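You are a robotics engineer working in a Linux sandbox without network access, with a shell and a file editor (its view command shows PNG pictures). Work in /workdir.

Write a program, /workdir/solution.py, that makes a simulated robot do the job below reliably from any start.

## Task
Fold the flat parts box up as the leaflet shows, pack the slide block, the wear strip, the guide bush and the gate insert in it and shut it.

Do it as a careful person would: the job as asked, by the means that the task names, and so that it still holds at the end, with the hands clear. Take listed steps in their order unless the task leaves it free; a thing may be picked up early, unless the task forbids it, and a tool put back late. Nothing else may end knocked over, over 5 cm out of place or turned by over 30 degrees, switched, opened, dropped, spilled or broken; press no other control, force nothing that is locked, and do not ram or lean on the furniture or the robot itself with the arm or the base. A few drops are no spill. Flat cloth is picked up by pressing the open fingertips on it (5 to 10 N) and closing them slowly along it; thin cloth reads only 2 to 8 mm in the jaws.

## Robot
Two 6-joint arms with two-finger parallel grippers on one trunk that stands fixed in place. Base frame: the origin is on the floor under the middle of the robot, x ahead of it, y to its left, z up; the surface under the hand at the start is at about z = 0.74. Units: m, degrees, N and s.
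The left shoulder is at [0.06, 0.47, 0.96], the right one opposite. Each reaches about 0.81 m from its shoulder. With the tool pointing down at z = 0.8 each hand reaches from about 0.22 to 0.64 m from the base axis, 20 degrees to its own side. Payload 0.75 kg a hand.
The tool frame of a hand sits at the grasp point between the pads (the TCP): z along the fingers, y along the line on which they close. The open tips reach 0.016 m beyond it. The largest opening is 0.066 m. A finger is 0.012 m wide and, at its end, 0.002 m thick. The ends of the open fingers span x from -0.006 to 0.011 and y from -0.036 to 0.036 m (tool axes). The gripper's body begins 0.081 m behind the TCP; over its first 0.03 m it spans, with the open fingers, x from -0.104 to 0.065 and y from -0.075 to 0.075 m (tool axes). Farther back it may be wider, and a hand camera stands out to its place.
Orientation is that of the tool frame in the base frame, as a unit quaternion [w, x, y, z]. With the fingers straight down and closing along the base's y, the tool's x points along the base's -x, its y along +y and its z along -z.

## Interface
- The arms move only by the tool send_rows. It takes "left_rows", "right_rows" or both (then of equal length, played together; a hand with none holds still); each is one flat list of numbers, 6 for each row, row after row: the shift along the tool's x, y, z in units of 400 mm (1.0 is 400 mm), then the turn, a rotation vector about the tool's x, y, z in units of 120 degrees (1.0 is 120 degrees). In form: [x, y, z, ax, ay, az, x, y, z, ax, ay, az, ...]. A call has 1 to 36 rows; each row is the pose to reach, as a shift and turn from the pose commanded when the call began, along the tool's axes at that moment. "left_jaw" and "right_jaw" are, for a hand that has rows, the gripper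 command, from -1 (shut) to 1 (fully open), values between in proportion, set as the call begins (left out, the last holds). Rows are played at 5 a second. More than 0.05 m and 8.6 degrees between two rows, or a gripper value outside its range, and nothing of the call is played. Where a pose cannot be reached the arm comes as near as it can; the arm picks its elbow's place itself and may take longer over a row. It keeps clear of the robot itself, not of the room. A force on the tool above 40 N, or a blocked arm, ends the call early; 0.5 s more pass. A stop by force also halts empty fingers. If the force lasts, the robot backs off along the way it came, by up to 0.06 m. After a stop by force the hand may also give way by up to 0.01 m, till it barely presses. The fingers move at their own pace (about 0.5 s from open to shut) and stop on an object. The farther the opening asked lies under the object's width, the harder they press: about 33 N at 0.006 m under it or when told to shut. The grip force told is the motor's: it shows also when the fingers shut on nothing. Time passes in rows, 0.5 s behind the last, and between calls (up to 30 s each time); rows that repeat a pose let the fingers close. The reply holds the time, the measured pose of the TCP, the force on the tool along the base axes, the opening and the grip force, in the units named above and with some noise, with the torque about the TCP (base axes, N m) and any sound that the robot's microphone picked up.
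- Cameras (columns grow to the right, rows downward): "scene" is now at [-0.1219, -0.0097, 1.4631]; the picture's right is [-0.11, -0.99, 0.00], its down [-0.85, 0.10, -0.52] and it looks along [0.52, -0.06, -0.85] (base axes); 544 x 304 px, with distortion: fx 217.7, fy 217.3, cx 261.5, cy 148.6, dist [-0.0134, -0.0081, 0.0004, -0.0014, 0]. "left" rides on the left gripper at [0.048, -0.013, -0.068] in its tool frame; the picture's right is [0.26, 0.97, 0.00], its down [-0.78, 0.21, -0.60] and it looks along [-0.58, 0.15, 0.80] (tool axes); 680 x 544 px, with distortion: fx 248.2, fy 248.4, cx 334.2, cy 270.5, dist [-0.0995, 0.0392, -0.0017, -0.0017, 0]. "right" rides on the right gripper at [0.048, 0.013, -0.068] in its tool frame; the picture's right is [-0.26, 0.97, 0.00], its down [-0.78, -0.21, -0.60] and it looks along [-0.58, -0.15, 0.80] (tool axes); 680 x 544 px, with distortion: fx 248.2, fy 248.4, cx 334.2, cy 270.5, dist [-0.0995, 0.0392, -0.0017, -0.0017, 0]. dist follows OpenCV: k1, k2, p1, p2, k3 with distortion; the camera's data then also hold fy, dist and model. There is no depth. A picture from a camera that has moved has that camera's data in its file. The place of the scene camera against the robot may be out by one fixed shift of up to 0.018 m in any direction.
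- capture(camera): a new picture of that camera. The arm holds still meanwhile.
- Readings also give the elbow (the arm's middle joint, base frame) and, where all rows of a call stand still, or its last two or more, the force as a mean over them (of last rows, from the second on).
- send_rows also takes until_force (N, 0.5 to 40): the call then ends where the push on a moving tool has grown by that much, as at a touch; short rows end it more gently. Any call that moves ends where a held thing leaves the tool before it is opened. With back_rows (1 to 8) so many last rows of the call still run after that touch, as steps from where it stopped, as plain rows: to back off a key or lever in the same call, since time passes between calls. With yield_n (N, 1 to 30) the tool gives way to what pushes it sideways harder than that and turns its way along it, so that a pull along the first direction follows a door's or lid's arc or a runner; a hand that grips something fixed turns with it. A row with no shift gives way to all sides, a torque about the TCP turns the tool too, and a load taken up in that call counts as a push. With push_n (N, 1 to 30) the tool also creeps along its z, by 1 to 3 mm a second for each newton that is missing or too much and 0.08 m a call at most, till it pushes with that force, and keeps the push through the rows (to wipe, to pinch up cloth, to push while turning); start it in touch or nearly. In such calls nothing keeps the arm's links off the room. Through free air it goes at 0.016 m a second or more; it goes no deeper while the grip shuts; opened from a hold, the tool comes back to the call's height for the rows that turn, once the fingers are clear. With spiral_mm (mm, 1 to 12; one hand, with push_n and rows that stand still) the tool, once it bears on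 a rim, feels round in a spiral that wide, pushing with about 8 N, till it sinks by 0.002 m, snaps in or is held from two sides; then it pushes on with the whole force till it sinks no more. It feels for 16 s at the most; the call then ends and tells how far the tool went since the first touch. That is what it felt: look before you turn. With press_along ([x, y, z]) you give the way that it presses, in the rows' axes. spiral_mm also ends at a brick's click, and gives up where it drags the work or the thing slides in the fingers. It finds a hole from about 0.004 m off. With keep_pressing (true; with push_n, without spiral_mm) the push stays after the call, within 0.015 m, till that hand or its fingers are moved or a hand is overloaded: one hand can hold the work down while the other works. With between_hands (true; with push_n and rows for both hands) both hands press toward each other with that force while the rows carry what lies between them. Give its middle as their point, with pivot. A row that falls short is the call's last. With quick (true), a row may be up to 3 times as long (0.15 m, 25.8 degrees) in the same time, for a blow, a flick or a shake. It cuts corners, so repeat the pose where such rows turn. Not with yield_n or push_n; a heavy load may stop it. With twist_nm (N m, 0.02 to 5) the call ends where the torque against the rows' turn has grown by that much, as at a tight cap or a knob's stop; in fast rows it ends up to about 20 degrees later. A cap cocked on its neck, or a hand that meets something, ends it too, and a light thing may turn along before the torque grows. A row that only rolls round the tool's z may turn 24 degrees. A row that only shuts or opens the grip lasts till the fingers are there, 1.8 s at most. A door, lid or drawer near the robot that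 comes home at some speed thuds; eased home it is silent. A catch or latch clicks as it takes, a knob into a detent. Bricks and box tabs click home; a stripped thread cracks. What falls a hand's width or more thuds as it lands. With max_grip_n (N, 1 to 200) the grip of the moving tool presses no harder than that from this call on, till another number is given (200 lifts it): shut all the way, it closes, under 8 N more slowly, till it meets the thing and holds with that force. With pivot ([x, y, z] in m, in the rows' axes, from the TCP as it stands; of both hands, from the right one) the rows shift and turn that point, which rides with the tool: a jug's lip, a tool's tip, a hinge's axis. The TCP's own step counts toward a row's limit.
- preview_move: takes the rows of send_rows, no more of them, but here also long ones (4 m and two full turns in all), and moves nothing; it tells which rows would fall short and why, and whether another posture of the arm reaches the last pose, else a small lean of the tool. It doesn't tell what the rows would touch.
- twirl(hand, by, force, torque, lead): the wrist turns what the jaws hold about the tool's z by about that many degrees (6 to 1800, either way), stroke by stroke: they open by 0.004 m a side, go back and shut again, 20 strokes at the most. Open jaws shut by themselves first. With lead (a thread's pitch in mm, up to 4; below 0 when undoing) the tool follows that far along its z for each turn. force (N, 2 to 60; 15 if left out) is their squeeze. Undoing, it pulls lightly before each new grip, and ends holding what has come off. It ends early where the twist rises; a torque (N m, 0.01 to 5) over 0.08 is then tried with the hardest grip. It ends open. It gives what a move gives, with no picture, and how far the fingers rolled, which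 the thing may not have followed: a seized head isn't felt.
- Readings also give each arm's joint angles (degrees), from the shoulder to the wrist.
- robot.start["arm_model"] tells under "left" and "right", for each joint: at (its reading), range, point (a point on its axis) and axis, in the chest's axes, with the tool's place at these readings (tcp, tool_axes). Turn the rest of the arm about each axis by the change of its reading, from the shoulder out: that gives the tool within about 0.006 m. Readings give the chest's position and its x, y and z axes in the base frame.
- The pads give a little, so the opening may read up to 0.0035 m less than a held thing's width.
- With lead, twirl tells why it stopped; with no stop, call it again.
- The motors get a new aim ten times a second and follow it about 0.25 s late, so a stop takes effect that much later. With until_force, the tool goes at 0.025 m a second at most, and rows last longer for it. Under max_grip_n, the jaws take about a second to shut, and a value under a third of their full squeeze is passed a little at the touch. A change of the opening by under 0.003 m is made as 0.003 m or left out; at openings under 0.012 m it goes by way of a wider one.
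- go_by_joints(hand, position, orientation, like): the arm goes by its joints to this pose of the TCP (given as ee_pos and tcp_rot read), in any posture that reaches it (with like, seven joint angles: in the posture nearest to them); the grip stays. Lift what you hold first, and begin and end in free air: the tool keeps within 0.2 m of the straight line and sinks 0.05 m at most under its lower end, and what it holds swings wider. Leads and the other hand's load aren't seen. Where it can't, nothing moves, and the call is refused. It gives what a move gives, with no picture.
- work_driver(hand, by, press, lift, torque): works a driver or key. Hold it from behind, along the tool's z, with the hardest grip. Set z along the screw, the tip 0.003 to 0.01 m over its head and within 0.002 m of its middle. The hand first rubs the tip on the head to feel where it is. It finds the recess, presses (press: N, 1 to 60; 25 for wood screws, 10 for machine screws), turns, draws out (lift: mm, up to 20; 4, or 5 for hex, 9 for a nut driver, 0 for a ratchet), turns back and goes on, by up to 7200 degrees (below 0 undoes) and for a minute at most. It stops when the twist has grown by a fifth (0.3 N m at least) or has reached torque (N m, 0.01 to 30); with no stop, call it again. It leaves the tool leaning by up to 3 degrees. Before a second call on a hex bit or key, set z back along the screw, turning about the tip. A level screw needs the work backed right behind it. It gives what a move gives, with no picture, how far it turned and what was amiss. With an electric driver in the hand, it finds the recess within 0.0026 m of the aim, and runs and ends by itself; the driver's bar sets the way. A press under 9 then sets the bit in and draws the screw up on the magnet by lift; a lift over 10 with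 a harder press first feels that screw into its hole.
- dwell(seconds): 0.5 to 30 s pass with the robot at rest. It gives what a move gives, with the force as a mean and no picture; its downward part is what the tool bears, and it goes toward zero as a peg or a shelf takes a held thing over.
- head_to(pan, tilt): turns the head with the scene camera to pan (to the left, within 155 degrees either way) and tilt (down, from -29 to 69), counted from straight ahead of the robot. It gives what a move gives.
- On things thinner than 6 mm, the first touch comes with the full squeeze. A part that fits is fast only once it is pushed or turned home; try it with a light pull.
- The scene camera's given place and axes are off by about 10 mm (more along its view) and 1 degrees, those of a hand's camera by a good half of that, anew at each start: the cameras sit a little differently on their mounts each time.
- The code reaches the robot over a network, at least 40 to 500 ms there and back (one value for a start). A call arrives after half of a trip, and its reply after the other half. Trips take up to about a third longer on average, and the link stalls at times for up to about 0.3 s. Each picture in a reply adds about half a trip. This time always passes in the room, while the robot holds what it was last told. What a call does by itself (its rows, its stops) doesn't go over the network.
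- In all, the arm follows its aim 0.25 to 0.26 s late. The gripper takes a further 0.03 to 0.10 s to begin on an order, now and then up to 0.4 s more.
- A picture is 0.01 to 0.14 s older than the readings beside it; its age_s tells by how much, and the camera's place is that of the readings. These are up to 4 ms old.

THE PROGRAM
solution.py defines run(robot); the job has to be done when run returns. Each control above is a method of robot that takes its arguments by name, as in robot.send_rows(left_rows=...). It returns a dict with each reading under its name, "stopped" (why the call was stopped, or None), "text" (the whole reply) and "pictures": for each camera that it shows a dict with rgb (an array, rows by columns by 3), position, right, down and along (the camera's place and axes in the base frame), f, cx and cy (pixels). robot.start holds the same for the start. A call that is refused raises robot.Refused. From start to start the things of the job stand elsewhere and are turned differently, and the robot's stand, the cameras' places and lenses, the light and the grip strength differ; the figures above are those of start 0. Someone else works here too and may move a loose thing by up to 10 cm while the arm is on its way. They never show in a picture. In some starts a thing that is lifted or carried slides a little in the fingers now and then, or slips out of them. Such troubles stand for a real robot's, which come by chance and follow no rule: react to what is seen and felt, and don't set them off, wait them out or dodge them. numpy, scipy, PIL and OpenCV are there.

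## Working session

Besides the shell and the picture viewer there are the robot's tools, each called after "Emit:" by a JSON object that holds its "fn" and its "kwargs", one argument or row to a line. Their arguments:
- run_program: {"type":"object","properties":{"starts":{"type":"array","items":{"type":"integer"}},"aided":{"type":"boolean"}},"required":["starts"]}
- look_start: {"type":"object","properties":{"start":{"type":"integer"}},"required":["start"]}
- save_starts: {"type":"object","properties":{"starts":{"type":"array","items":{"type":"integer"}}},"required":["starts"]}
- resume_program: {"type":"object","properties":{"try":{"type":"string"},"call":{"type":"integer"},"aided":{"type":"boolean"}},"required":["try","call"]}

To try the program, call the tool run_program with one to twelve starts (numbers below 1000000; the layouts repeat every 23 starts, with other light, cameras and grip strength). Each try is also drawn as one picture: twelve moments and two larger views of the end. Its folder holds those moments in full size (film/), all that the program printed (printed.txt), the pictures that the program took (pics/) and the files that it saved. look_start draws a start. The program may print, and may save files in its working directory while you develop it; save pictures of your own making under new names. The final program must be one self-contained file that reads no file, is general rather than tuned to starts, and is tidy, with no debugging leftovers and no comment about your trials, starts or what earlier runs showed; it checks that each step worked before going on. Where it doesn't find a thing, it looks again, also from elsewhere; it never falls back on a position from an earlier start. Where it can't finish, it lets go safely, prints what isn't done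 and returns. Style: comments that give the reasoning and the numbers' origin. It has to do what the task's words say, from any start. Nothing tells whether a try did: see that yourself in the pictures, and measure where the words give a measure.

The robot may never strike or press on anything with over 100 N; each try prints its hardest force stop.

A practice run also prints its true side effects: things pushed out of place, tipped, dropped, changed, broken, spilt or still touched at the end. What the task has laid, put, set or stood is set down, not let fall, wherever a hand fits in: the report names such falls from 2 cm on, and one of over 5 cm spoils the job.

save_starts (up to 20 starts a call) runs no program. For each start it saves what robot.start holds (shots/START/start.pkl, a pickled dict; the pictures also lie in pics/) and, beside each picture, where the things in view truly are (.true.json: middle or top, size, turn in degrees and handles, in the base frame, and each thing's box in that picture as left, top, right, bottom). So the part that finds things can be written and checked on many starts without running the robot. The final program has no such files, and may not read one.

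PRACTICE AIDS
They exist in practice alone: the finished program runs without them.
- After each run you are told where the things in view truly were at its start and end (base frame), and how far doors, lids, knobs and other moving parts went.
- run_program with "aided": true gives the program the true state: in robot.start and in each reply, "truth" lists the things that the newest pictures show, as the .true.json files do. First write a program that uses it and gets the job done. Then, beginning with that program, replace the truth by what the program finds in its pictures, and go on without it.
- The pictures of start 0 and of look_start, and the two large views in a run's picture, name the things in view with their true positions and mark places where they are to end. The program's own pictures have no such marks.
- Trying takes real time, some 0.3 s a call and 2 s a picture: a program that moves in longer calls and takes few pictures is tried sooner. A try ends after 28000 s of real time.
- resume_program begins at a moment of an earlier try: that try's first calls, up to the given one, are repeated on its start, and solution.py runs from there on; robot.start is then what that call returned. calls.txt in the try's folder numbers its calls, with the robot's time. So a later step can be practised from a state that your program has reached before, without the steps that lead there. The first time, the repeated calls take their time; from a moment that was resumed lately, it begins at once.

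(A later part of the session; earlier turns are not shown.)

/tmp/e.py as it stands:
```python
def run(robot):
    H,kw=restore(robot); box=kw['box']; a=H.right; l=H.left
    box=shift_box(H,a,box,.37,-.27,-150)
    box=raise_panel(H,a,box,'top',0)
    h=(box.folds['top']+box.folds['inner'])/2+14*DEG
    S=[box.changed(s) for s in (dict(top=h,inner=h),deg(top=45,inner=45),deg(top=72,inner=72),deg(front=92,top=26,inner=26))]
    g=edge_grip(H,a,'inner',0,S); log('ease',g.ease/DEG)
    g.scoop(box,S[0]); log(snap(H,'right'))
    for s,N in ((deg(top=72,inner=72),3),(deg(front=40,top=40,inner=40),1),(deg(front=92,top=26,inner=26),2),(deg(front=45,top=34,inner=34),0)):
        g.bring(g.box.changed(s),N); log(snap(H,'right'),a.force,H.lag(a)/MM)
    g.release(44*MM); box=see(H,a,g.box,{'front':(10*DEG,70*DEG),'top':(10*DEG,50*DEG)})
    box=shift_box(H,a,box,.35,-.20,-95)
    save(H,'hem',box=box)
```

```bash
cd /workdir; ls; ls src dev; wc -l src/*.py dev/e.py dev/dbg.py
```

```text
dev
pics
runs
shots
solution.py
src
start0
dev:
armfit.py
base0.py
build.sh
dbg.py
e.py
fit0.py
kin.py
last.sh
layouts.py
lib_old.py
load.py
mont.py
old_fold.py
ortho.py
src_exp
util0.py
vload.py
x.sh

src:
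a_head.py
b_box.py
c_view.py
d_arm.py
e_see.py
f_survey.py
g_follow.py
h_bench.py
i_fold.py
j_roll.py
k_pack.py
m_shut.py
n_job.py
   86 src/a_head.py
  150 src/b_box.py
  108 src/c_view.py
  290 src/d_arm.py
  163 src/e_see.py
   83 src/f_survey.py
   62 src/g_follow.py
   97 src/h_bench.py
  203 src/i_fold.py
   95 src/j_roll.py
   44 src/k_pack.py
   71 src/m_shut.py
  352 src/n_job.py
   22 dev/e.py
   87 dev/dbg.py
 1913 total
```

```bash
cd /workdir; cat src/a_head.py src/b_box.py src/c_view.py
```

```text
import numpy as np
import cv2
from scipy.ndimage import map_coordinates
from scipy.spatial.transform import Rotation

MM = 0.001
DEG = np.pi / 180
X, Y, Z = np.eye(3)
TABLE = 0.74


class GiveUp(Exception):
    """The job cannot be finished; the text says why."""


class Mishap(Exception):
    """A move did not go as planned; the step is looked at and tried again."""


# ---------------------------------------------------------------- rigid motions
def unit(v):
    v = np.asarray(v, float)
    return v / np.linalg.norm(v)


def turn(rotvec):
    """Rotation matrix of a rotation vector (Rodrigues)."""
    x, y, z = rotvec
    a = (x * x + y * y + z * z) ** 0.5
    if a < 1e-12:
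        return np.eye(3)
    K = np.array([[0, -z, y], [z, 0, -x], [-y, x, 0]]) / a
    return np.eye(3) + np.sin(a) * K + (1 - np.cos(a)) * K @ K


def rotvec_of(R):
    return Rotation.from_matrix(R).as_rotvec()


def pose(R=None, p=(0, 0, 0)):
    T = np.eye(4)
    T[:3, :3] = np.eye(3) if R is None else R
    T[:3, 3] = p
    return T


def inverse(T):
    return pose(T[:3, :3].T, -T[:3, :3].T @ T[:3, 3])


def carry(T, points):
    return np.asarray(points, float) @ T[:3, :3].T + T[:3, 3]


def nudge(v):
    """Pose of a small shift v[:3] and turn v[3:]."""
    return pose(turn(v[3:]), v[:3])


def about(point, rotvec):
    """Turn about an axis through a point."""
    R = turn(rotvec)
    return pose(R, point - R @ point)


def axes(z, y):
    """Tool axes with the fingers along z, closing as nearly along y as that allows."""
    z = unit(z)
    y = unit(y - z * np.dot(y, z))
    return np.column_stack([np.cross(y, z), y, z])


def wrap(angle):
    return (angle + np.pi) % (2 * np.pi) - np.pi


def least_squares(residuals, x, steps=4, h=1e-5):
    """Gauss-Newton; returns the solution and its covariance."""
    x = np.array(x, float)
    for _ in range(steps):
        r = residuals(x)
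        J = np.column_stack([(residuals(x + h * e) - r) / h for e in np.eye(len(x))])
        covariance = np.linalg.inv(J.T @ J)
        x -= covariance @ J.T @ r
    return x, covariance


# ---------------------------------------------------------------- the box
# Box axes: origin on the table under the floor's middle, X to the box's right, Y toward the
# lid. The die-cut outline (mm) was measured on rectified pictures of the flat blank.
CARD = 2.8 * MM


def both_sides(points):
    """Whole outline from its right half."""
    return points + [(-x, y) for x, y in points[::-1]]


# name: parent, direction away from the crease, the crease's distance along it, convex pieces
PANELS = {
    "floor": (None, None, 0, [both_sides([(91.4, -71.4), (91.4, 71.4)])]),
    "front": ("floor", -Y, 71.4, [both_sides([(91.8, -120.4), (91.8, -71.4)])]),
    "top": ("front", -Y, 120.4, [both_sides([(87.7, -127.4), (87.7, -120.4)])]),
    "inner": ("top", -Y, 127.4, [both_sides([(84.6, -172.5), (87.7, -127.4)])] + [
        [(s * 34, -175.4), (s * 66, -175.4), (s * 68, -172.5), (s * 32, -172.5)] for s in (1, -1)]),
    "back": ("floor", Y, 71.4, [both_sides([(91.4, 71.4), (91.4, 120.4)])]),
    "lid": ("back", Y, 120.4, [both_sides([(87, 120.4), (87, 253.2)])]),
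    "flap": ("lid", Y, 253.2, [both_sides([(81, 253.2), (71, 294)])]),
}
SIDES = {"right": 1, "left": -1}
for _name, _s in SIDES.items():
    for _panel, _parent, _out, _crease, _outline in (
        ("side", "floor", _s * X, 91.4, [(91.4, -68.1), (140.7, -68.1), (140.7, 68.1), (91.4, 68.1)]),
        ("front ear", _name + " side", -Y, 68,
         [(94.5, -127.2), (128.6, -127.2), (138.8, -107), (138.8, -68), (94.5, -68)]),
        ("back ear", _name + " side", Y, 68,
         [(94.5, 68), (138.8, 68), (138.8, 104.4), (128.8, 124), (94.5, 124)]),
        ("wing", "lid", _s * X, 87,
         [(87, 126), (96, 128.4), (106.4, 136.6), (117.3, 151.3), (127.8, 171), (127.8, 230.3), (87, 246.7)]),
    ):
        PANELS[f"{_name} {_panel}"] = (_parent, _out, _crease, [[(_s * x, y) for x, y in _outline]])
CREASES = list(PANELS)[1:]
SLOTS = [[(s * 31.8, -66.8), (s * 68.3, -66.8), (s * 68.3, -62.3), (s * 31.8, -62.3)] for s in (1, -1)]


def crease_line(name):
    """A point on a crease and its axis in the flat blank; a positive turn folds inward."""
    _, out, distance, _ = PANELS[name]
    return out * distance * MM + Z * CARD / 2, np.cross(out, Z)


class Box:
    """Where the box stands and how far each crease is folded (radians)."""

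    def __init__(self, x, y, yaw, folds=None):
        self.x, self.y, self.yaw = x, y, yaw
        self.folds = dict.fromkeys(CREASES, 0.0)
        self.folds.update(folds or {})

    def changed(self, folds=None, shift=(0, 0, 0)):
        return Box(self.x + shift[0], self.y + shift[1], self.yaw + shift[2], {**self.folds, **(folds or {})})

    @property
    def frame(self):
        return pose(turn(Z * self.yaw), (self.x, self.y, TABLE))

    def bent(self, **degrees):
        return self.changed({name.replace("_", " "): angle * DEG for name, angle in degrees.items()})

    def panel_poses(self):
        """For each panel, the motion that takes flat-blank coordinates to the base frame."""
        poses = {"floor": self.frame}
        for name in CREASES:
            point, axis = crease_line(name)
            poses[name] = poses[PANELS[name][0]] @ about(point, axis * self.folds[name])
        return poses

    def rims(self, panels=PANELS):
        poses = self.panel_poses()
        return np.vstack([carry(poses[name], RIMS[name][0]) for name in panels])


def blend(a, b, share):
    """A box part of the way from one state to another."""
    return a.changed({n: a.folds[n] + share * (b.folds[n] - a.folds[n]) for n in CREASES},
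                     share * np.array([b.x - a.x, b.y - a.y, wrap(b.yaw - a.yaw)]))


def panel_length(name):
    _, out, distance, pieces = PANELS[name]
    return (max(np.dot(corner, out[:2]) for corner in pieces[0]) - distance) * MM


def family(name):
    """A panel and all that hangs on it."""
    return [name] + [n for child in CREASES if PANELS[child][0] == name for n in family(child)]


def anticlockwise(outline):
    P = np.array(outline, float) * MM
    Q = np.roll(P, -1, 0)
    return P if np.sum(P[:, 0] * Q[:, 1] - P[:, 1] * Q[:, 0]) > 0 else P[::-1]


NOTHING, CUT, OUTER, WHITE = range(4)


def prism(name, outline):
    """Planes n.p <= d of a convex piece of card, and what each shows: a face, a fold or a cut edge."""
    P = anticlockwise(outline)
    E = np.roll(P, -1, 0) - P
    N = np.column_stack([E[:, 1], -E[:, 0], 0 * E[:, 0]]) / np.linalg.norm(E, axis=1)[:, None]
    creases = [PANELS[n][1:3] for n in CREASES if name in (n, PANELS[n][0])]
    creased = [any(abs(middle @ out[:2] / MM - distance) < 0.3 for out, distance in creases) for middle in P + E / 2]
    return np.vstack([Z, -Z, N]), np.r_[CARD, 0, np.sum(N[:, :2] * P, 1)], np.r_[WHITE, OUTER, np.where(creased, OUTER, CUT)]


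def rim_points(outlines, spacing=4 * MM):
    """Points on both rims of the cut edges, with the edge's direction."""
    points, directions = [], []
    for outline in outlines:
        P = anticlockwise(outline)
        for a, b in zip(P, np.roll(P, -1, 0)):
            n = max(1, int(np.linalg.norm(b - a) / spacing))
            for z in (CARD, 0):
                points += [np.r_[a + (b - a) * (k + 0.5) / n, z] for k in range(n)]
                directions += [np.r_[unit(b - a), 0]] * n
    return np.array(points), np.array(directions)


PRISMS = [(name, *prism(name, piece)) for name in PANELS for piece in PANELS[name][3]]
RIMS = {name: rim_points(PANELS[name][3] + (SLOTS if name == "floor" else [])) for name in PANELS}


def cast_rays(poses, origin, rays):
    """What each ray from the origin meets first on the box, and how far away."""
    kind = np.full(len(rays), NOTHING)
    depth = np.full(len(rays), np.inf)
    for name, normals, offsets, kinds in PRISMS:
        T = poses[name]
        o, d = T[:3, :3].T @ (origin - T[:3, 3]), rays @ T[:3, :3]
        rate = d @ normals.T
        rate[np.abs(rate) < 1e-9] = 1e-9
        t = (offsets - normals @ o) / rate
        entries = np.where(rate < 0, t, -np.inf)
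        entry, leave = entries.max(1), np.where(rate > 0, t, np.inf).min(1)
        hit = (entry < leave) & (entry > 0) & (entry < depth)
        # The outside is white too, but it looks so only where it faces the ceiling's light.
        face = np.where((kinds == OUTER) & (normals @ T[2, :3] > 0.3), WHITE, kinds)[entries.argmax(1)]
        if name == "floor":
            at = (o + d * np.where(hit, entry, 0)[:, None]) / MM
            (x0, y0), _, (x1, y1), _ = SLOTS[0]
            face[(np.abs(at[:, 0]) > x0) & (np.abs(at[:, 0]) < x1) & (at[:, 1] > y0) & (at[:, 1] < y1)] = CUT
        kind[hit], depth[hit] = face[hit], entry[hit]
    return kind, depth


# ---------------------------------------------------------------- pictures
class View:
    """One picture with its lens and its camera's pose (x right, y down, z along)."""

    def __init__(self, picture):
        self.rgb = np.asarray(picture["rgb"])
        self.focal = np.array([picture["f"], picture.get("fy", picture["f"])])
        self.centre = np.array([picture["cx"], picture["cy"]])
        self.dist = np.array(picture.get("dist", np.zeros(5)), float)
        R = np.column_stack([picture["right"], picture["down"], picture["along"]])
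        self.camera = pose(Rotation.from_matrix(R).as_matrix(), picture["position"])
        smooth = cv2.GaussianBlur(self.rgb.astype(np.float32), (0, 0), 0.7)
        # The card's white face is twice as bright in blue as the wood or its own cut edge,
        # whatever the colour cast; so the blue channel carries its outline.
        self.blue = smooth[..., 2]
        self.log_blue = {width: cv2.GaussianBlur(np.log(self.blue + 10), (0, 0), width / 2) for width in (2, 4)}
        # The robot is black: wide dark patches hide the scene and their borders are no card edges.
        brightness = smooth.max(2)
        dark = (brightness < 0.36 * np.percentile(brightness, 92)).astype(np.uint8)
        dark = cv2.morphologyEx(dark, cv2.MORPH_OPEN, np.ones((9, 9), np.uint8))
        self.hidden = cv2.dilate(dark, np.ones((7, 7), np.uint8)) > 0

    def distort(self, xy):
        k1, k2, p1, p2, k3 = self.dist
        x, y = xy[..., 0], xy[..., 1]
        r2 = x * x + y * y
        gain = 1 + r2 * (k1 + r2 * (k2 + r2 * k3))
        return np.stack([x * gain + 2 * p1 * x * y + p2 * (r2 + 2 * x * x),
                         y * gain + 2 * p2 * x * y + p1 * (r2 + 2 * y * y)], -1)

    def project(self, points, camera=None):
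        """Pixels of base-frame points; points behind the camera land far outside the picture."""
        camera = self.camera if camera is None else camera
        c = (np.asarray(points, float) - camera[:3, 3]) @ camera[:3, :3]
        xy = np.clip(c[..., :2] / np.maximum(c[..., 2:], 1e-4), -4, 4)
        return np.where(c[..., 2:] > 1e-4, self.distort(xy) * self.focal + self.centre, -1e4)

    def rays(self, pixels, camera=None):
        camera = self.camera if camera is None else camera
        aim = (np.asarray(pixels, float) - self.centre) / self.focal
        xy = aim.copy()
        for _ in range(25):
            xy += 0.6 * (aim - self.distort(xy))
        d = np.concatenate([xy, np.ones_like(xy[..., :1])], -1)
        return d / np.linalg.norm(d, axis=-1, keepdims=True) @ camera[:3, :3].T

    def shows(self, pixels, border=3):
        """Which pixels lie in the picture and are not covered by the robot."""
        h, w = self.hidden.shape
        u, v = pixels[..., 0], pixels[..., 1]
        inside = (u >= border) & (v >= border) & (u < w - 1 - border) & (v < h - 1 - border)
        return inside & ~self.hidden[np.clip(v + 0.5, 0, h - 1).astype(int), np.clip(u + 0.5, 0, w - 1).astype(int)]

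    def sample(self, image, pixels):
        return map_coordinates(image, [pixels[..., 1], pixels[..., 0]], order=1, mode="nearest")


class Outline:
    """The borders of the white face that a view should show for a supposed box."""

    def __init__(self, view, box, camera=None, panels=PANELS):
        self.view = view
        camera = view.camera if camera is None else camera
        poses = box.panel_poses()
        self.panel = np.concatenate([[list(PANELS).index(name)] * len(RIMS[name][0]) for name in panels])
        self.local = np.vstack([RIMS[name][0] for name in panels])
        self.points = points = np.vstack([carry(poses[name], RIMS[name][0]) for name in panels])
        along = np.vstack([RIMS[name][1] @ poses[name][:3, :3].T for name in panels])
        self.pixels = view.project(points, camera)
        tangent = view.project(points + along * 0.2 * MM, camera) - self.pixels
        self.normals = tangent[:, ::-1] * [1, -1] / (np.linalg.norm(tangent, axis=1)[:, None] + 1e-9)
        self.range = np.linalg.norm(points - camera[:3, 3], axis=1)
        self.keep(view.shows(self.pixels))
        beside = np.vstack([self.pixels - 0.4 * self.normals, self.pixels + 0.4 * self.normals])
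        kind, depth = cast_rays(poses, camera[:3, 3], view.rays(beside, camera))
        kind, depth = kind.reshape(2, -1), depth.reshape(2, -1)
        self.normals[kind[1] == WHITE] *= -1
        self.keep((kind.max(0) == WHITE) & (kind.min(0) <= CUT) & (depth.min(0) > self.range - 3 * MM))

    def keep(self, chosen):
        for field in ("panel", "local", "points", "pixels", "normals", "range"):
            setattr(self, field, getattr(self, field)[chosen])

    def predicted(self, poses, camera):
        T = np.array([poses[name] for name in PANELS])[self.panel]
        return self.view.project(np.einsum("nij,nj->ni", T[:, :3, :3], self.local) + T[:, :3, 3], camera)

    def snap(self, reach):
        """Move each point along its normal to the best bright-to-dark step within reach pixels."""
        steps = np.arange(-reach - 1.5, reach + 1.6, 0.5)
        lines = self.pixels[:, None] + steps[:, None] * self.normals[:, None]
        aside = (self.normals[:, ::-1] * [1, -1])[:, None]
        level = sum(self.view.sample(self.view.blue, lines + k * aside) for k in (-1, 0, 1)) / 3
        drop = level[:, :-4] - level[:, 4:]
        contrast = drop / (level[:, :-4] + 10)
        merit = drop * np.exp(-0.5 * (steps[2:-2] / (reach + 1)) ** 2) * self.view.shows(lines[:, 2:-2], 1)
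        peak = (drop[:, 1:-1] >= drop[:, :-2]) & (drop[:, 1:-1] >= drop[:, 2:])
        best = np.where(peak, merit[:, 1:-1], -1).argmax(1) + 1
        rows = np.arange(len(best))
        a, b, c = (drop[rows, best + k] for k in (-1, 0, 1))
        self.offset = steps[best + 2] + 0.25 * np.clip((a - c) / np.minimum(a - 2 * b + c, -1e-6), -1, 1)
        self.found = (contrast[rows, best] > 0.09) & (merit[rows, best] > 0) & peak[rows, best - 1]
        self.targets = self.pixels + self.offset[:, None] * self.normals

    def misfit(self, poses, camera):
        return np.sum((self.predicted(poses, camera) - self.targets) * self.normals, 1) * self.found
```

```bash
cd /workdir; cat src/d_arm.py src/e_see.py
```

```text
# ---------------------------------------------------------------- the arms
# Link sizes and joint ranges follow from robot.start["arm_model"].
UPPER_ARM, ELBOW_SET, FOREARM, HAND = 0.3059, 11.31 * DEG, 0.300, 0.1997
RANGES = np.radians([[-175, 175], [-104, 70], [2, 178], [-175, 175], [-105, 126], [-175, 175]])
# Friction leaves each joint this far short of its aim, and gravity pulls it this far beyond it
# for each metre that the hand stands out from it (aim against reading, over free moves).
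DEAD_BAND = np.radians([0.1, 0.75, 0.35, 0.17, 0.25, 0.17])
SAG = np.radians([0, 2.5, 1.7, 1.0, 1.0, 0])
# The servos' stiffness (N m a radian), from the readings while pressing on the table.
STIFFNESS = np.array([43, 265, 227, 10.4, 37, 10.4])
# The robot's own deck overhangs the table out to x = 0.15, and its arms will not go nearer.
DECK_EDGE = 0.15
OPEN = 66 * MM
FULL_GRIP = 200
LONGEST_ROW = (45 * MM, 8 * DEG)
# Middle of a fingertip's end in tool axes, the jaws shut; the end is 10 mm wide.
TIP = np.array([3.2, 0, 16]) * MM


def finger(side, opening=OPEN):
    """End of the inner face of the finger on the tool's +y (1) or -y (-1) side."""
    return TIP + Y * side * opening / 2


def placed(point, R, at=TIP):
    """Tool pose with axes R that brings the tool point `at` to a point."""
    return pose(R, point - R @ at)


def raised(T, height):
    return pose(None, Z * height) @ T


def backed(T, distance):
    return T @ pose(None, -Z * distance)


def heading(angle):
    return np.array([np.cos(angle), np.sin(angle), 0])


def leaning(tilt, toward, y):
    """Tool axes with the hand leaning from upright toward a level direction."""
    return axes(-Z * np.cos(tilt) - unit(toward) * np.sin(tilt), y)


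# Corners of the gripper's body and of the wrist behind it, from the robot's description.
BODY = np.array([(x, y, z) for x in (-0.104, 0.065) for y in (-0.075, 0.075) for z in (-0.081, -0.111)]
                + [(x, y, -HAND) for x in (-0.04, 0.04) for y in (-0.04, 0.04)])


def hand_balls(T, opening):
    """The hand as spheres (centres, radii): slide rail, brackets, wrist and the tapering fingers."""
    balls = [(0, y, -100, 26) for y in (-50, -25, 0, 25, 50)] + [(-50, 0, -110, 30), (-78, 0, -110, 30), (45, 0, -88, 25)]
    balls += [(0, 0, z, 40) for z in (-140, -180, -220)]
    balls += [(x, s * (opening / MM / 2 + r), z, r) for s in (1, -1)
              for x, z, r in ((3, 10, 4), (2, -5, 8), (0, -25, 13), (0, -50, 18), (0, -70, 20))]
    balls = np.array(balls) * MM
    return carry(T, balls[:, :3]), balls[:, 3]


def clearance(T, opening, points):
    centres, radii = hand_balls(T, opening)
    return (np.linalg.norm(centres[:, None] - points, axis=2) - radii[:, None]).min()


class Push:
    """A tool pose in which the tool point `at` also presses with a force (N, base axes)."""

    def __init__(self, T, force=(0, 0, 0), at=TIP):
        self.T, self.force, self.at = T, np.asarray(force, float), at


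def between(A, B, share):
    return pose(A[:3, :3] @ turn(share * rotvec_of(A[:3, :3].T @ B[:3, :3])), A[:3, 3] + share * (B[:3, 3] - A[:3, 3]))


def apart(A, B):
    return np.linalg.norm(A[:3, 3] - B[:3, 3]), np.linalg.norm(rotvec_of(A[:3, :3].T @ B[:3, :3]))


def line(A, B, step=10 * MM):
    """Poses from just after A to B, a step (or 0.6 degrees for each of its mm) apart."""
    shift, angle = apart(A, B)
    n = int(max(shift / step, angle / min(7 * DEG, step * 10)) + 0.999) or 1
    return [between(A, B, k / n) for k in range(1, n + 1)]


class Arm:
    """One arm: its kinematics, what calibration found, and what it was last told."""

    def __init__(self, name):
        self.name = name
        self.side = 1 if name == "left" else -1
        self.shoulder = np.array([0.06, 0.47 * self.side, 0.96])
        g = self.side
        view = np.column_stack([[0.256 * g, 0.9667, 0], [-0.7757, 0.2055 * g, -0.5968], [-0.577, 0.1526 * g, 0.8024]])
        self.mount = pose(Rotation.from_matrix(view).as_matrix(), [0.0475, -0.0127 * g, -0.0673])
        self.zero_errors = np.zeros(6)   # true joint angles less their readings
        self.mount_error = np.zeros(6)
        self.lead = np.zeros(6)          # how far the aim is set ahead, against friction
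        self.trim = np.zeros(6)
        self.told = self.goal = self.aim = self.aim_joints = self.joints = self.read_pose = self.force = self.width = None

    def forward(self, q):
        g = -self.side
        R = turn(Z * g * q[0])
        elbow = self.shoulder + R @ turn(Y * (q[1] + ELBOW_SET)) @ Z * UPPER_ARM
        R = R @ turn(Y * (q[1] + q[2]))
        wrist = elbow + R[:, 2] * FOREARM
        R = R @ turn(Z * g * q[3]) @ turn(Y * q[4]) @ turn(Z * g * q[5])
        return pose(R, wrist + R[:, 2] * HAND)

    def jacobian(self, q, at):
        """Shift of a tool point (rows 0 to 2) and turn of the tool (3 to 5) for each joint."""
        T = self.forward(q)
        moved = [self.forward(q + 1e-4 * e) for e in np.eye(6)]
        return np.column_stack([np.r_[carry(M, at) - carry(T, at), rotvec_of(M[:3, :3] @ T[:3, :3].T)] for M in moved]) / 1e-4

    def give(self, push, direction):
        """How far (m) a newton along a direction moves the pressing point against the servos."""
        return np.sum((direction @ self.jacobian(self.solve(push.T), push.at)[:3]) ** 2 / STIFFNESS)

    def solve(self, T):
        """True joint angles for a tool pose, elbow up and wrist bent down; None if out of reach."""
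        g = -self.side
        w = T[:3, 3] - T[:3, 2] * HAND - self.shoulder
        d = np.linalg.norm(w)
        if not 0.1 < d < UPPER_ARM + FOREARM - 0.2 * MM:
            return None
        heading, pitch = np.arctan2(w[1], w[0]), np.arctan2(np.hypot(w[0], w[1]), w[2])
        q2 = pitch - np.arccos((UPPER_ARM ** 2 + d * d - FOREARM ** 2) / (2 * UPPER_ARM * d)) - ELBOW_SET
        q3 = pitch + np.arccos((FOREARM ** 2 + d * d - UPPER_ARM ** 2) / (2 * FOREARM * d)) - q2
        M = (turn(Z * heading) @ turn(Y * (q2 + q3))).T @ T[:3, :3]
        return np.array([g * heading, q2, q3, g * np.arctan2(M[1, 2], M[0, 2]), np.arccos(np.clip(M[2, 2], -1, 1)),
                         g * np.arctan2(M[2, 1], -M[2, 0])])

    def ease(self, T):
        """How far (radians) a pose keeps from the joints' stops, the stretched elbow and wrist, and the deck."""
        q = self.solve(T)
        if q is None:
            return -1.0
        q = q - self.zero_errors
        return min((q - RANGES[:, 0]).min(), (RANGES[:, 1] - q).min(), q[2] - 22 * DEG, q[4] - 8 * DEG,
                   (carry(T, BODY)[:, 0].min() - DECK_EDGE + 10 * MM) * DEG / (2 * MM))

    def path_ease(self, path):
        """The least ease along a path; none if a joint would have to flip on the way."""
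        ease = min(self.ease(T) for T in path)
        if ease > 0 and np.abs(np.diff([self.solve(T) for T in path], axis=0)).max() > 150 * DEG:
            return -1.0
        return ease

    def read(self, reply):
        w, x, y, z = reply[self.name + "_tcp_rot"]
        self.read_pose = pose(Rotation.from_quat([x, y, z, w]).as_matrix(), reply[self.name + "_ee_pos"])
        self.joints = np.radians(np.delete(reply[self.name + "_joint angles"], 2))
        self.force = np.array(reply.get(self.name + "_mean force", reply[self.name + "_force"]))
        self.width = reply[self.name + "_width"]

    def corrected(self, joints, read_pose, zero_errors):
        return self.forward(joints + zero_errors) @ inverse(self.forward(joints)) @ read_pose

    @property
    def tool(self):
        """Where the tool truly is."""
        return self.corrected(self.joints, self.read_pose, self.zero_errors)

    @property
    def camera(self):
        return self.tool @ self.mount @ nudge(self.mount_error)

    def lag(self, at=TIP):
        """From where a tool point is to where it was sent."""
        return carry(self.aim, at) - carry(self.tool, at)

    def restart(self):
        """After a stop the robot counts rows from where the hand stands."""
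        self.told, self.aim, self.aim_joints = self.read_pose, self.tool, self.joints + self.zero_errors
        self.goal, self.lead, self.trim = Push(self.aim), np.zeros(6), np.zeros(6)

    def order_for(self, goal):
        """The pose to ask for so that the tool, coming from its last aim, truly gets to a pose or Push."""
        self.goal = goal if isinstance(goal, Push) else Push(goal)
        T = self.goal.T
        q = self.solve(T)
        if q is None:
            raise Mishap(f"the {self.name} hand cannot reach {np.round(T[:3, 3], 3)}")
        if self.aim_joints is not None:
            self.lead = np.clip(self.lead + 4 * (q - self.aim_joints), -DEAD_BAND, DEAD_BAND)
        self.aim, self.aim_joints = T, q
        levers = -self.jacobian(q, -0.09 * Z)[2]
        strain = self.goal.force @ self.jacobian(q, self.goal.at)[:3] / STIFFNESS
        # Pressing down takes the arm's weight off its joints, and with it part of their friction.
        lead = self.lead * np.clip(1 + self.goal.force[2] / 40, 0.5, 1)
        return self.forward(q - self.zero_errors - SAG * levers + strain + lead + self.trim)

    def correct(self, at):
        """Shift the joints' aims by what the readings still lack; a degree counts as a millimetre."""
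        tool = self.tool
        weights = np.r_[[1 / MM] * 3, [1 / DEG] * 3]
        J = self.jacobian(self.aim_joints, at) * weights[:, None]
        miss = np.r_[carry(self.aim, at) - carry(tool, at), rotvec_of(self.aim[:3, :3] @ tool[:3, :3].T)] * weights
        lack = np.linalg.solve(J.T @ J + np.eye(6) / DEG ** 2, J.T @ miss)
        off = np.abs(lack) * np.linalg.norm(J, axis=0) > 0.4
        pulling = self.lead * np.sign(lack) > 0.5 * DEAD_BAND
        self.trim = np.clip(self.trim + lack * (off & pulling), -1.5 * DEG, 1.5 * DEG)
        self.lead = np.where(off & ~pulling, DEAD_BAND * np.sign(lack), self.lead)


class Hands:
    """Sends the moves of both arms and keeps their readings."""

    def __init__(self, robot):
        self.robot = robot
        self.left, self.right = self.arms = Arm("left"), Arm("right")
        self.clicks = 0
        self.take(robot.start)
        for arm in self.arms:
            arm.restart()

    def take(self, reply):
        self.reply = reply
        self.clicks += reply["text"].count("click")
        for arm in self.arms:
            arm.read(reply)

    def send(self, control, arm, **call):
        try:
            self.take(control(**call))
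            trouble = self.reply["stopped"] or ("out of reach" in self.reply["text"] and "out of reach")
            if trouble: log('   STOP', news(self.reply))  #DBG
        except self.robot.Refused as refusal:
            trouble = f"refused: {refusal}"
        if trouble:
            arm.restart()
            raise Mishap(trouble)

    def go(self, arm, T):
        """Travel through free air, by the joints."""
        arm.trim = np.zeros(6)
        arm.told = arm.order_for(T)
        x, y, z, w = Rotation.from_matrix(arm.told[:3, :3]).as_quat()
        self.send(self.robot.go_by_joints, arm, hand=arm.name, position=arm.told[:3, 3].tolist(), orientation=[w, x, y, z],
                  like=np.insert(np.degrees(arm.aim_joints), 2, 0).tolist())

    def play(self, arm, path, jaw=None, **options):
        """Play tool poses or Pushes at five a second; the jaws get their new opening as the first begins."""
        orders = [arm.told]
        try:
            for goal in path:
                last, new = orders[-1], arm.order_for(goal)
                n = 1 + int(max(np.divide(apart(last, new), LONGEST_ROW)))
                orders += [between(last, new, (i + 1) / n) for i in range(n)]
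        except Mishap:
            arm.restart()
            raise
        if jaw is not None:
            options[arm.name + "_jaw"] = float(np.clip(2 * jaw / OPEN - 1, -1, 1))
        for first in range(1, len(orders), 36):
            steps = [inverse(arm.told) @ order for order in orders[first:first + 36]]
            arm.told = orders[first + len(steps) - 1]
            options[arm.name + "_rows"] = [float(r) for T in steps for r in (*T[:3, 3] / 0.4, *rotvec_of(T[:3, :3]) / (120 * DEG))]
            self.send(self.robot.send_rows, arm, **options)

    def move(self, arm, *poses, step=10 * MM, **options):
        """Straight lines through the poses."""
        path = [arm.aim]
        for T in poses:
            path += line(path[-1], T, step)
        self.play(arm, path[1:], **options)

    def set_jaws(self, arm, opening, squeeze=FULL_GRIP):
        self.play(arm, [arm.goal], opening, max_grip_n=squeeze)

    def settle(self, arm, at=TIP, within=1.2 * MM):
        """In free air: work off what friction has left of the last move."""
        for _ in range(4):
            if np.linalg.norm(arm.lag(at)) < within:
                break
            arm.correct(at)
            self.play(arm, [arm.aim])

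    def look(self, arm):
        """A picture from a hand; opening the jaws clears the view and lets the arm come to rest."""
        self.set_jaws(arm, OPEN)
        view = View(self.robot.capture(camera=arm.name)["pictures"][arm.name])
        view.camera = arm.camera
        keep(self, view, arm.name)  #DBG
        return view
# ---------------------------------------------------------------- finding and following the box
GRID = 4 * MM
MAP_X, MAP_Y = np.arange(0.0, 0.95, GRID), np.arange(-0.8, 0.5, GRID)


def top_view(view, image, height=TABLE):
    """An image of a view laid onto a level plane (rows along x, columns along y), and where it is valid."""
    gx, gy = np.meshgrid(MAP_X, MAP_Y, indexing="ij")
    pixels = view.project(np.stack([gx, gy, 0 * gx + height], -1))
    u = pixels.astype(np.float32)
    return cv2.remap(image, u[..., 0], u[..., 1], cv2.INTER_LINEAR), view.shows(pixels)


def paleness(view):
    """Top view of how much less yellow than the table's wood each place is: 0 wood, 1 card."""
    rgb, valid = top_view(view, view.rgb.astype(np.float32))
    tint = np.log((rgb[..., 2] + 5) / (rgb[..., 0] + 5))
    middle = valid & (np.abs(MAP_X - 0.48) < 0.2)[:, None] & (np.abs(MAP_Y + 0.2) < 0.35)
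    wood, card = np.percentile(tint[middle], [20, 85])
    return (tint - wood) / (card - wood), rgb, valid


def shadows(box, eye):
    """The panels' outlines as they fall on the table seen from a point."""
    poses = box.panel_poses()
    corners = [carry(poses[name], np.insert(piece, 2, 0, 1) * MM) for name in PANELS for piece in PANELS[name][3]]
    return [(eye + (c - eye) * (TABLE - eye[2]) / (c[:, 2:] - eye[2]))[:, :2] for c in corners]


def filled(outlines, origin, shape):
    """Outlines filled on a grid of map cells whose first lies at the origin."""
    image = np.zeros(shape, np.uint8)
    for outline in outlines:
        cv2.fillPoly(image, [np.round((outline - origin)[:, ::-1] / GRID * 16).astype(np.int32)], 1, shift=4)
    return image


def search_box(view, box, turns):
    """Search a scene picture for the place where the box's outline holds most card, and a band round it least."""
    pale, rgb, valid = paleness(view)
    bright = rgb[..., 2] > 0.62 * np.percentile(rgb[..., 2][valid], 97)
    evidence = (np.where(bright, np.clip(4 * (pale - 0.5), -1, 1), -1) * valid).astype(np.float32)
    best, band = (-np.inf,), np.ones((11, 11), np.uint8)
    for change in turns:
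        outlines = shadows(box.changed(shift=(0, 0, change)), view.camera[:3, 3])
        inside = filled(outlines, np.array([box.x, box.y]) - 90 * GRID, (181, 181))
        template = 2.0 * inside - cv2.dilate(inside, band)
        template[cv2.erode(inside, band) > 0] = 0.3
        fit = cv2.filter2D(evidence, -1, template.astype(np.float32), borderType=cv2.BORDER_CONSTANT)
        i, j = np.unravel_index(fit.argmax(), fit.shape)
        best = max(best, (fit[i, j] / np.abs(template).sum(), MAP_X[i], MAP_Y[j], box.yaw + change))
    log('   search %.2f' % best[0])  #DBG
    return Box(*best[1:], box.folds) if best[0] > 0.3 else None


def align_camera(view, box, slack):
    """Correct a view's camera so that the box's borders fit; returns how many do, and the covariance.

    A coarse search over shifts of up to `slack` on the table comes first, as the blank has many
    parallel edges that a local fit could confuse."""
    outline = Outline(view, box)
    if len(outline.local) < 40:
        return 0, None

    def contrast(shift):
        return border_score(view, outline, view.project(carry(box.changed(shift=shift).frame, outline.local)), 4)

    shifts = np.arange(-slack, slack + MM, 5 * MM)
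    turns = np.arange(-slack, slack + MM, 15 * MM) * 3.5
    shift = max(((dx, dy, da) for dx in shifts for dy in shifts for da in turns), key=contrast)
    view.camera = box.frame @ inverse(box.changed(shift=shift).frame) @ view.camera
    poses = box.panel_poses()
    for reach in (16, 10, 6, 4, 3, 2):
        outline = Outline(view, box)
        outline.snap(reach)
        x = np.zeros(6)
        for _ in range(3):
            weights = 1 / np.hypot(1, outline.misfit(poses, view.camera @ nudge(x)) * 3 / reach)
            x, covariance = least_squares(
                lambda x: np.r_[outline.misfit(poses, view.camera @ nudge(x)) * weights, x[:3] / 0.01, x[3:] / 0.05], x, 1)
        view.camera = view.camera @ nudge(x)
    return np.mean(outline.found & (np.abs(outline.offset) < 1)), covariance


def finger_edges():
    """Points on the three straight borders that each open fingertip shows its hand's camera."""
    edges = []
    for s in (1, -1):
        near, far = finger(s) + 4.9 * MM * X, finger(s) - 5 * MM * X
        inner, outer = np.array([-0.34, 0.09 * s, -1]) * MM, np.array([0.23, 0.37 * s, -1]) * MM
        back = near + 1.6 * MM * s * Y
        edges += [(near - 2 * MM * X, far + 2 * MM * X), (far + 3 * inner, far + 38 * inner), (back + 2 * outer, back + 20 * outer)]
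    return np.array([np.linspace(a, b, 12) for a, b in edges]) + 0.3 * MM * Z


class FingerPicture:
    """The black fingers against the brightest background that any of a hand's pictures had."""

    def __init__(self, arm, views):
        self.arm, self.view, self.points = arm, views[0], finger_edges()
        self.image = cv2.GaussianBlur(np.max([v.rgb.mean(2) for v in views], 0), (0, 0), 0.7)
        shifts = np.stack(np.meshgrid(*[np.arange(-n, n + 1, 2) * MM for n in (12, 12, 30)]), -1).reshape(-1, 3)
        self.mount_error = np.r_[max(shifts, key=self.contrast), 0, 0, 0]
        for reach in (6, 3):
            pixels, self.normals = self.borders(self.mount_error)
            steps = np.arange(-reach, reach + 0.1, 0.25)
            level = self.view.sample(self.image, pixels[:, :, None] + steps[:, None] * self.normals[:, :, None])
            self.targets = pixels + steps[2:-2][np.abs(level[..., 4:] - level[..., :-4]).argmax(-1)][..., None] * self.normals
            self.trust = 1
            for _ in range(2):
                self.mount_error, _ = least_squares(lambda x: np.r_[self.misfit(x), x / MOUNT_SPREAD], self.mount_error, 2)
                self.trust = 1 / np.hypot(1, self.misfit(self.mount_error) / self.trust)

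    def borders(self, mount_error):
        pixels = self.view.project(self.points, self.arm.mount @ nudge(mount_error))
        along = pixels[:, -1:] - pixels[:, :1]
        return pixels, along[..., ::-1] * [1, -1] / np.linalg.norm(along, axis=-1, keepdims=True)

    def contrast(self, shift):
        pixels, normals = self.borders(np.r_[shift, 0, 0, 0])
        return np.abs(self.view.sample(self.image, pixels + 4 * normals) - self.view.sample(self.image, pixels - 4 * normals)).sum()

    def misfit(self, mount_error):
        return np.sum((self.borders(mount_error)[0] - self.targets) * self.normals, -1).ravel() * self.trust


# How far the joints' zeros and a camera's seat may be out: the robot's description gives 2 to 6
# degrees at the hand, and about 6 mm (more along the view) and 0.6 degrees at the mount.
ZERO_SPREAD = np.radians([1.2, 1.2, 1.2, 3, 3, 3])
MOUNT_SPREAD = np.r_[4 * MM, 4 * MM, 10 * MM, [0.7 * DEG] * 3]


class Sighting:
    """A hand camera's pose as the flat blank showed it, beside the readings of that moment."""

    def __init__(self, arm, view, box, covariance):
        self.arm, self.joints, self.read_pose = arm, arm.joints, arm.read_pose
        self.camera_in_box = inverse(box.frame) @ view.camera
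        spread = 4 * covariance + np.diag([0.4 * MM] * 3 + [0.12 * DEG] * 3) ** 2
        self.weights = np.linalg.inv(np.linalg.cholesky(spread))

    def misfit(self, box, errors):
        tool = self.arm.corrected(self.joints, self.read_pose, errors[:6])
        miss = inverse(box.frame @ self.camera_in_box) @ tool @ self.arm.mount @ nudge(errors[6:])
        return self.weights @ np.r_[miss[:3, 3], rotvec_of(miss[:3, :3])]


def adjust(arms, box, sightings, fingers):
    """Fit the joints' zeros, the cameras' seats and the blank's place to all sightings at once."""
    spread = np.r_[0.05, 0.05, 0.2, np.tile(np.r_[ZERO_SPREAD, MOUNT_SPREAD], len(arms))]

    def misfits(x):
        errors, moved = dict(zip(arms, x[3:].reshape(-1, 12))), box.changed(shift=x[:3])
        return [s.misfit(moved, errors[s.arm]) for s in sightings] + [f.misfit(errors[f.arm][6:]) for f in fingers]

    x = np.concatenate([np.zeros(3)] + [np.r_[arm.zero_errors, arm.mount_error] for arm in arms])
    trust = np.ones(len(sightings) + len(fingers))
    for _ in range(3):
        x, _ = least_squares(lambda x: np.concatenate([x / spread] + [m * w for m, w in zip(misfits(x), trust)]), x, 1)
        trust = [1 / np.hypot(1, np.sqrt(np.mean(m ** 2)) / 2) for m in misfits(x)]
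    for arm, errors in zip(arms, x[3:].reshape(-1, 12)):
        arm.zero_errors, arm.mount_error = errors[:6], errors[6:]
    return box.changed(shift=x[:3])
```

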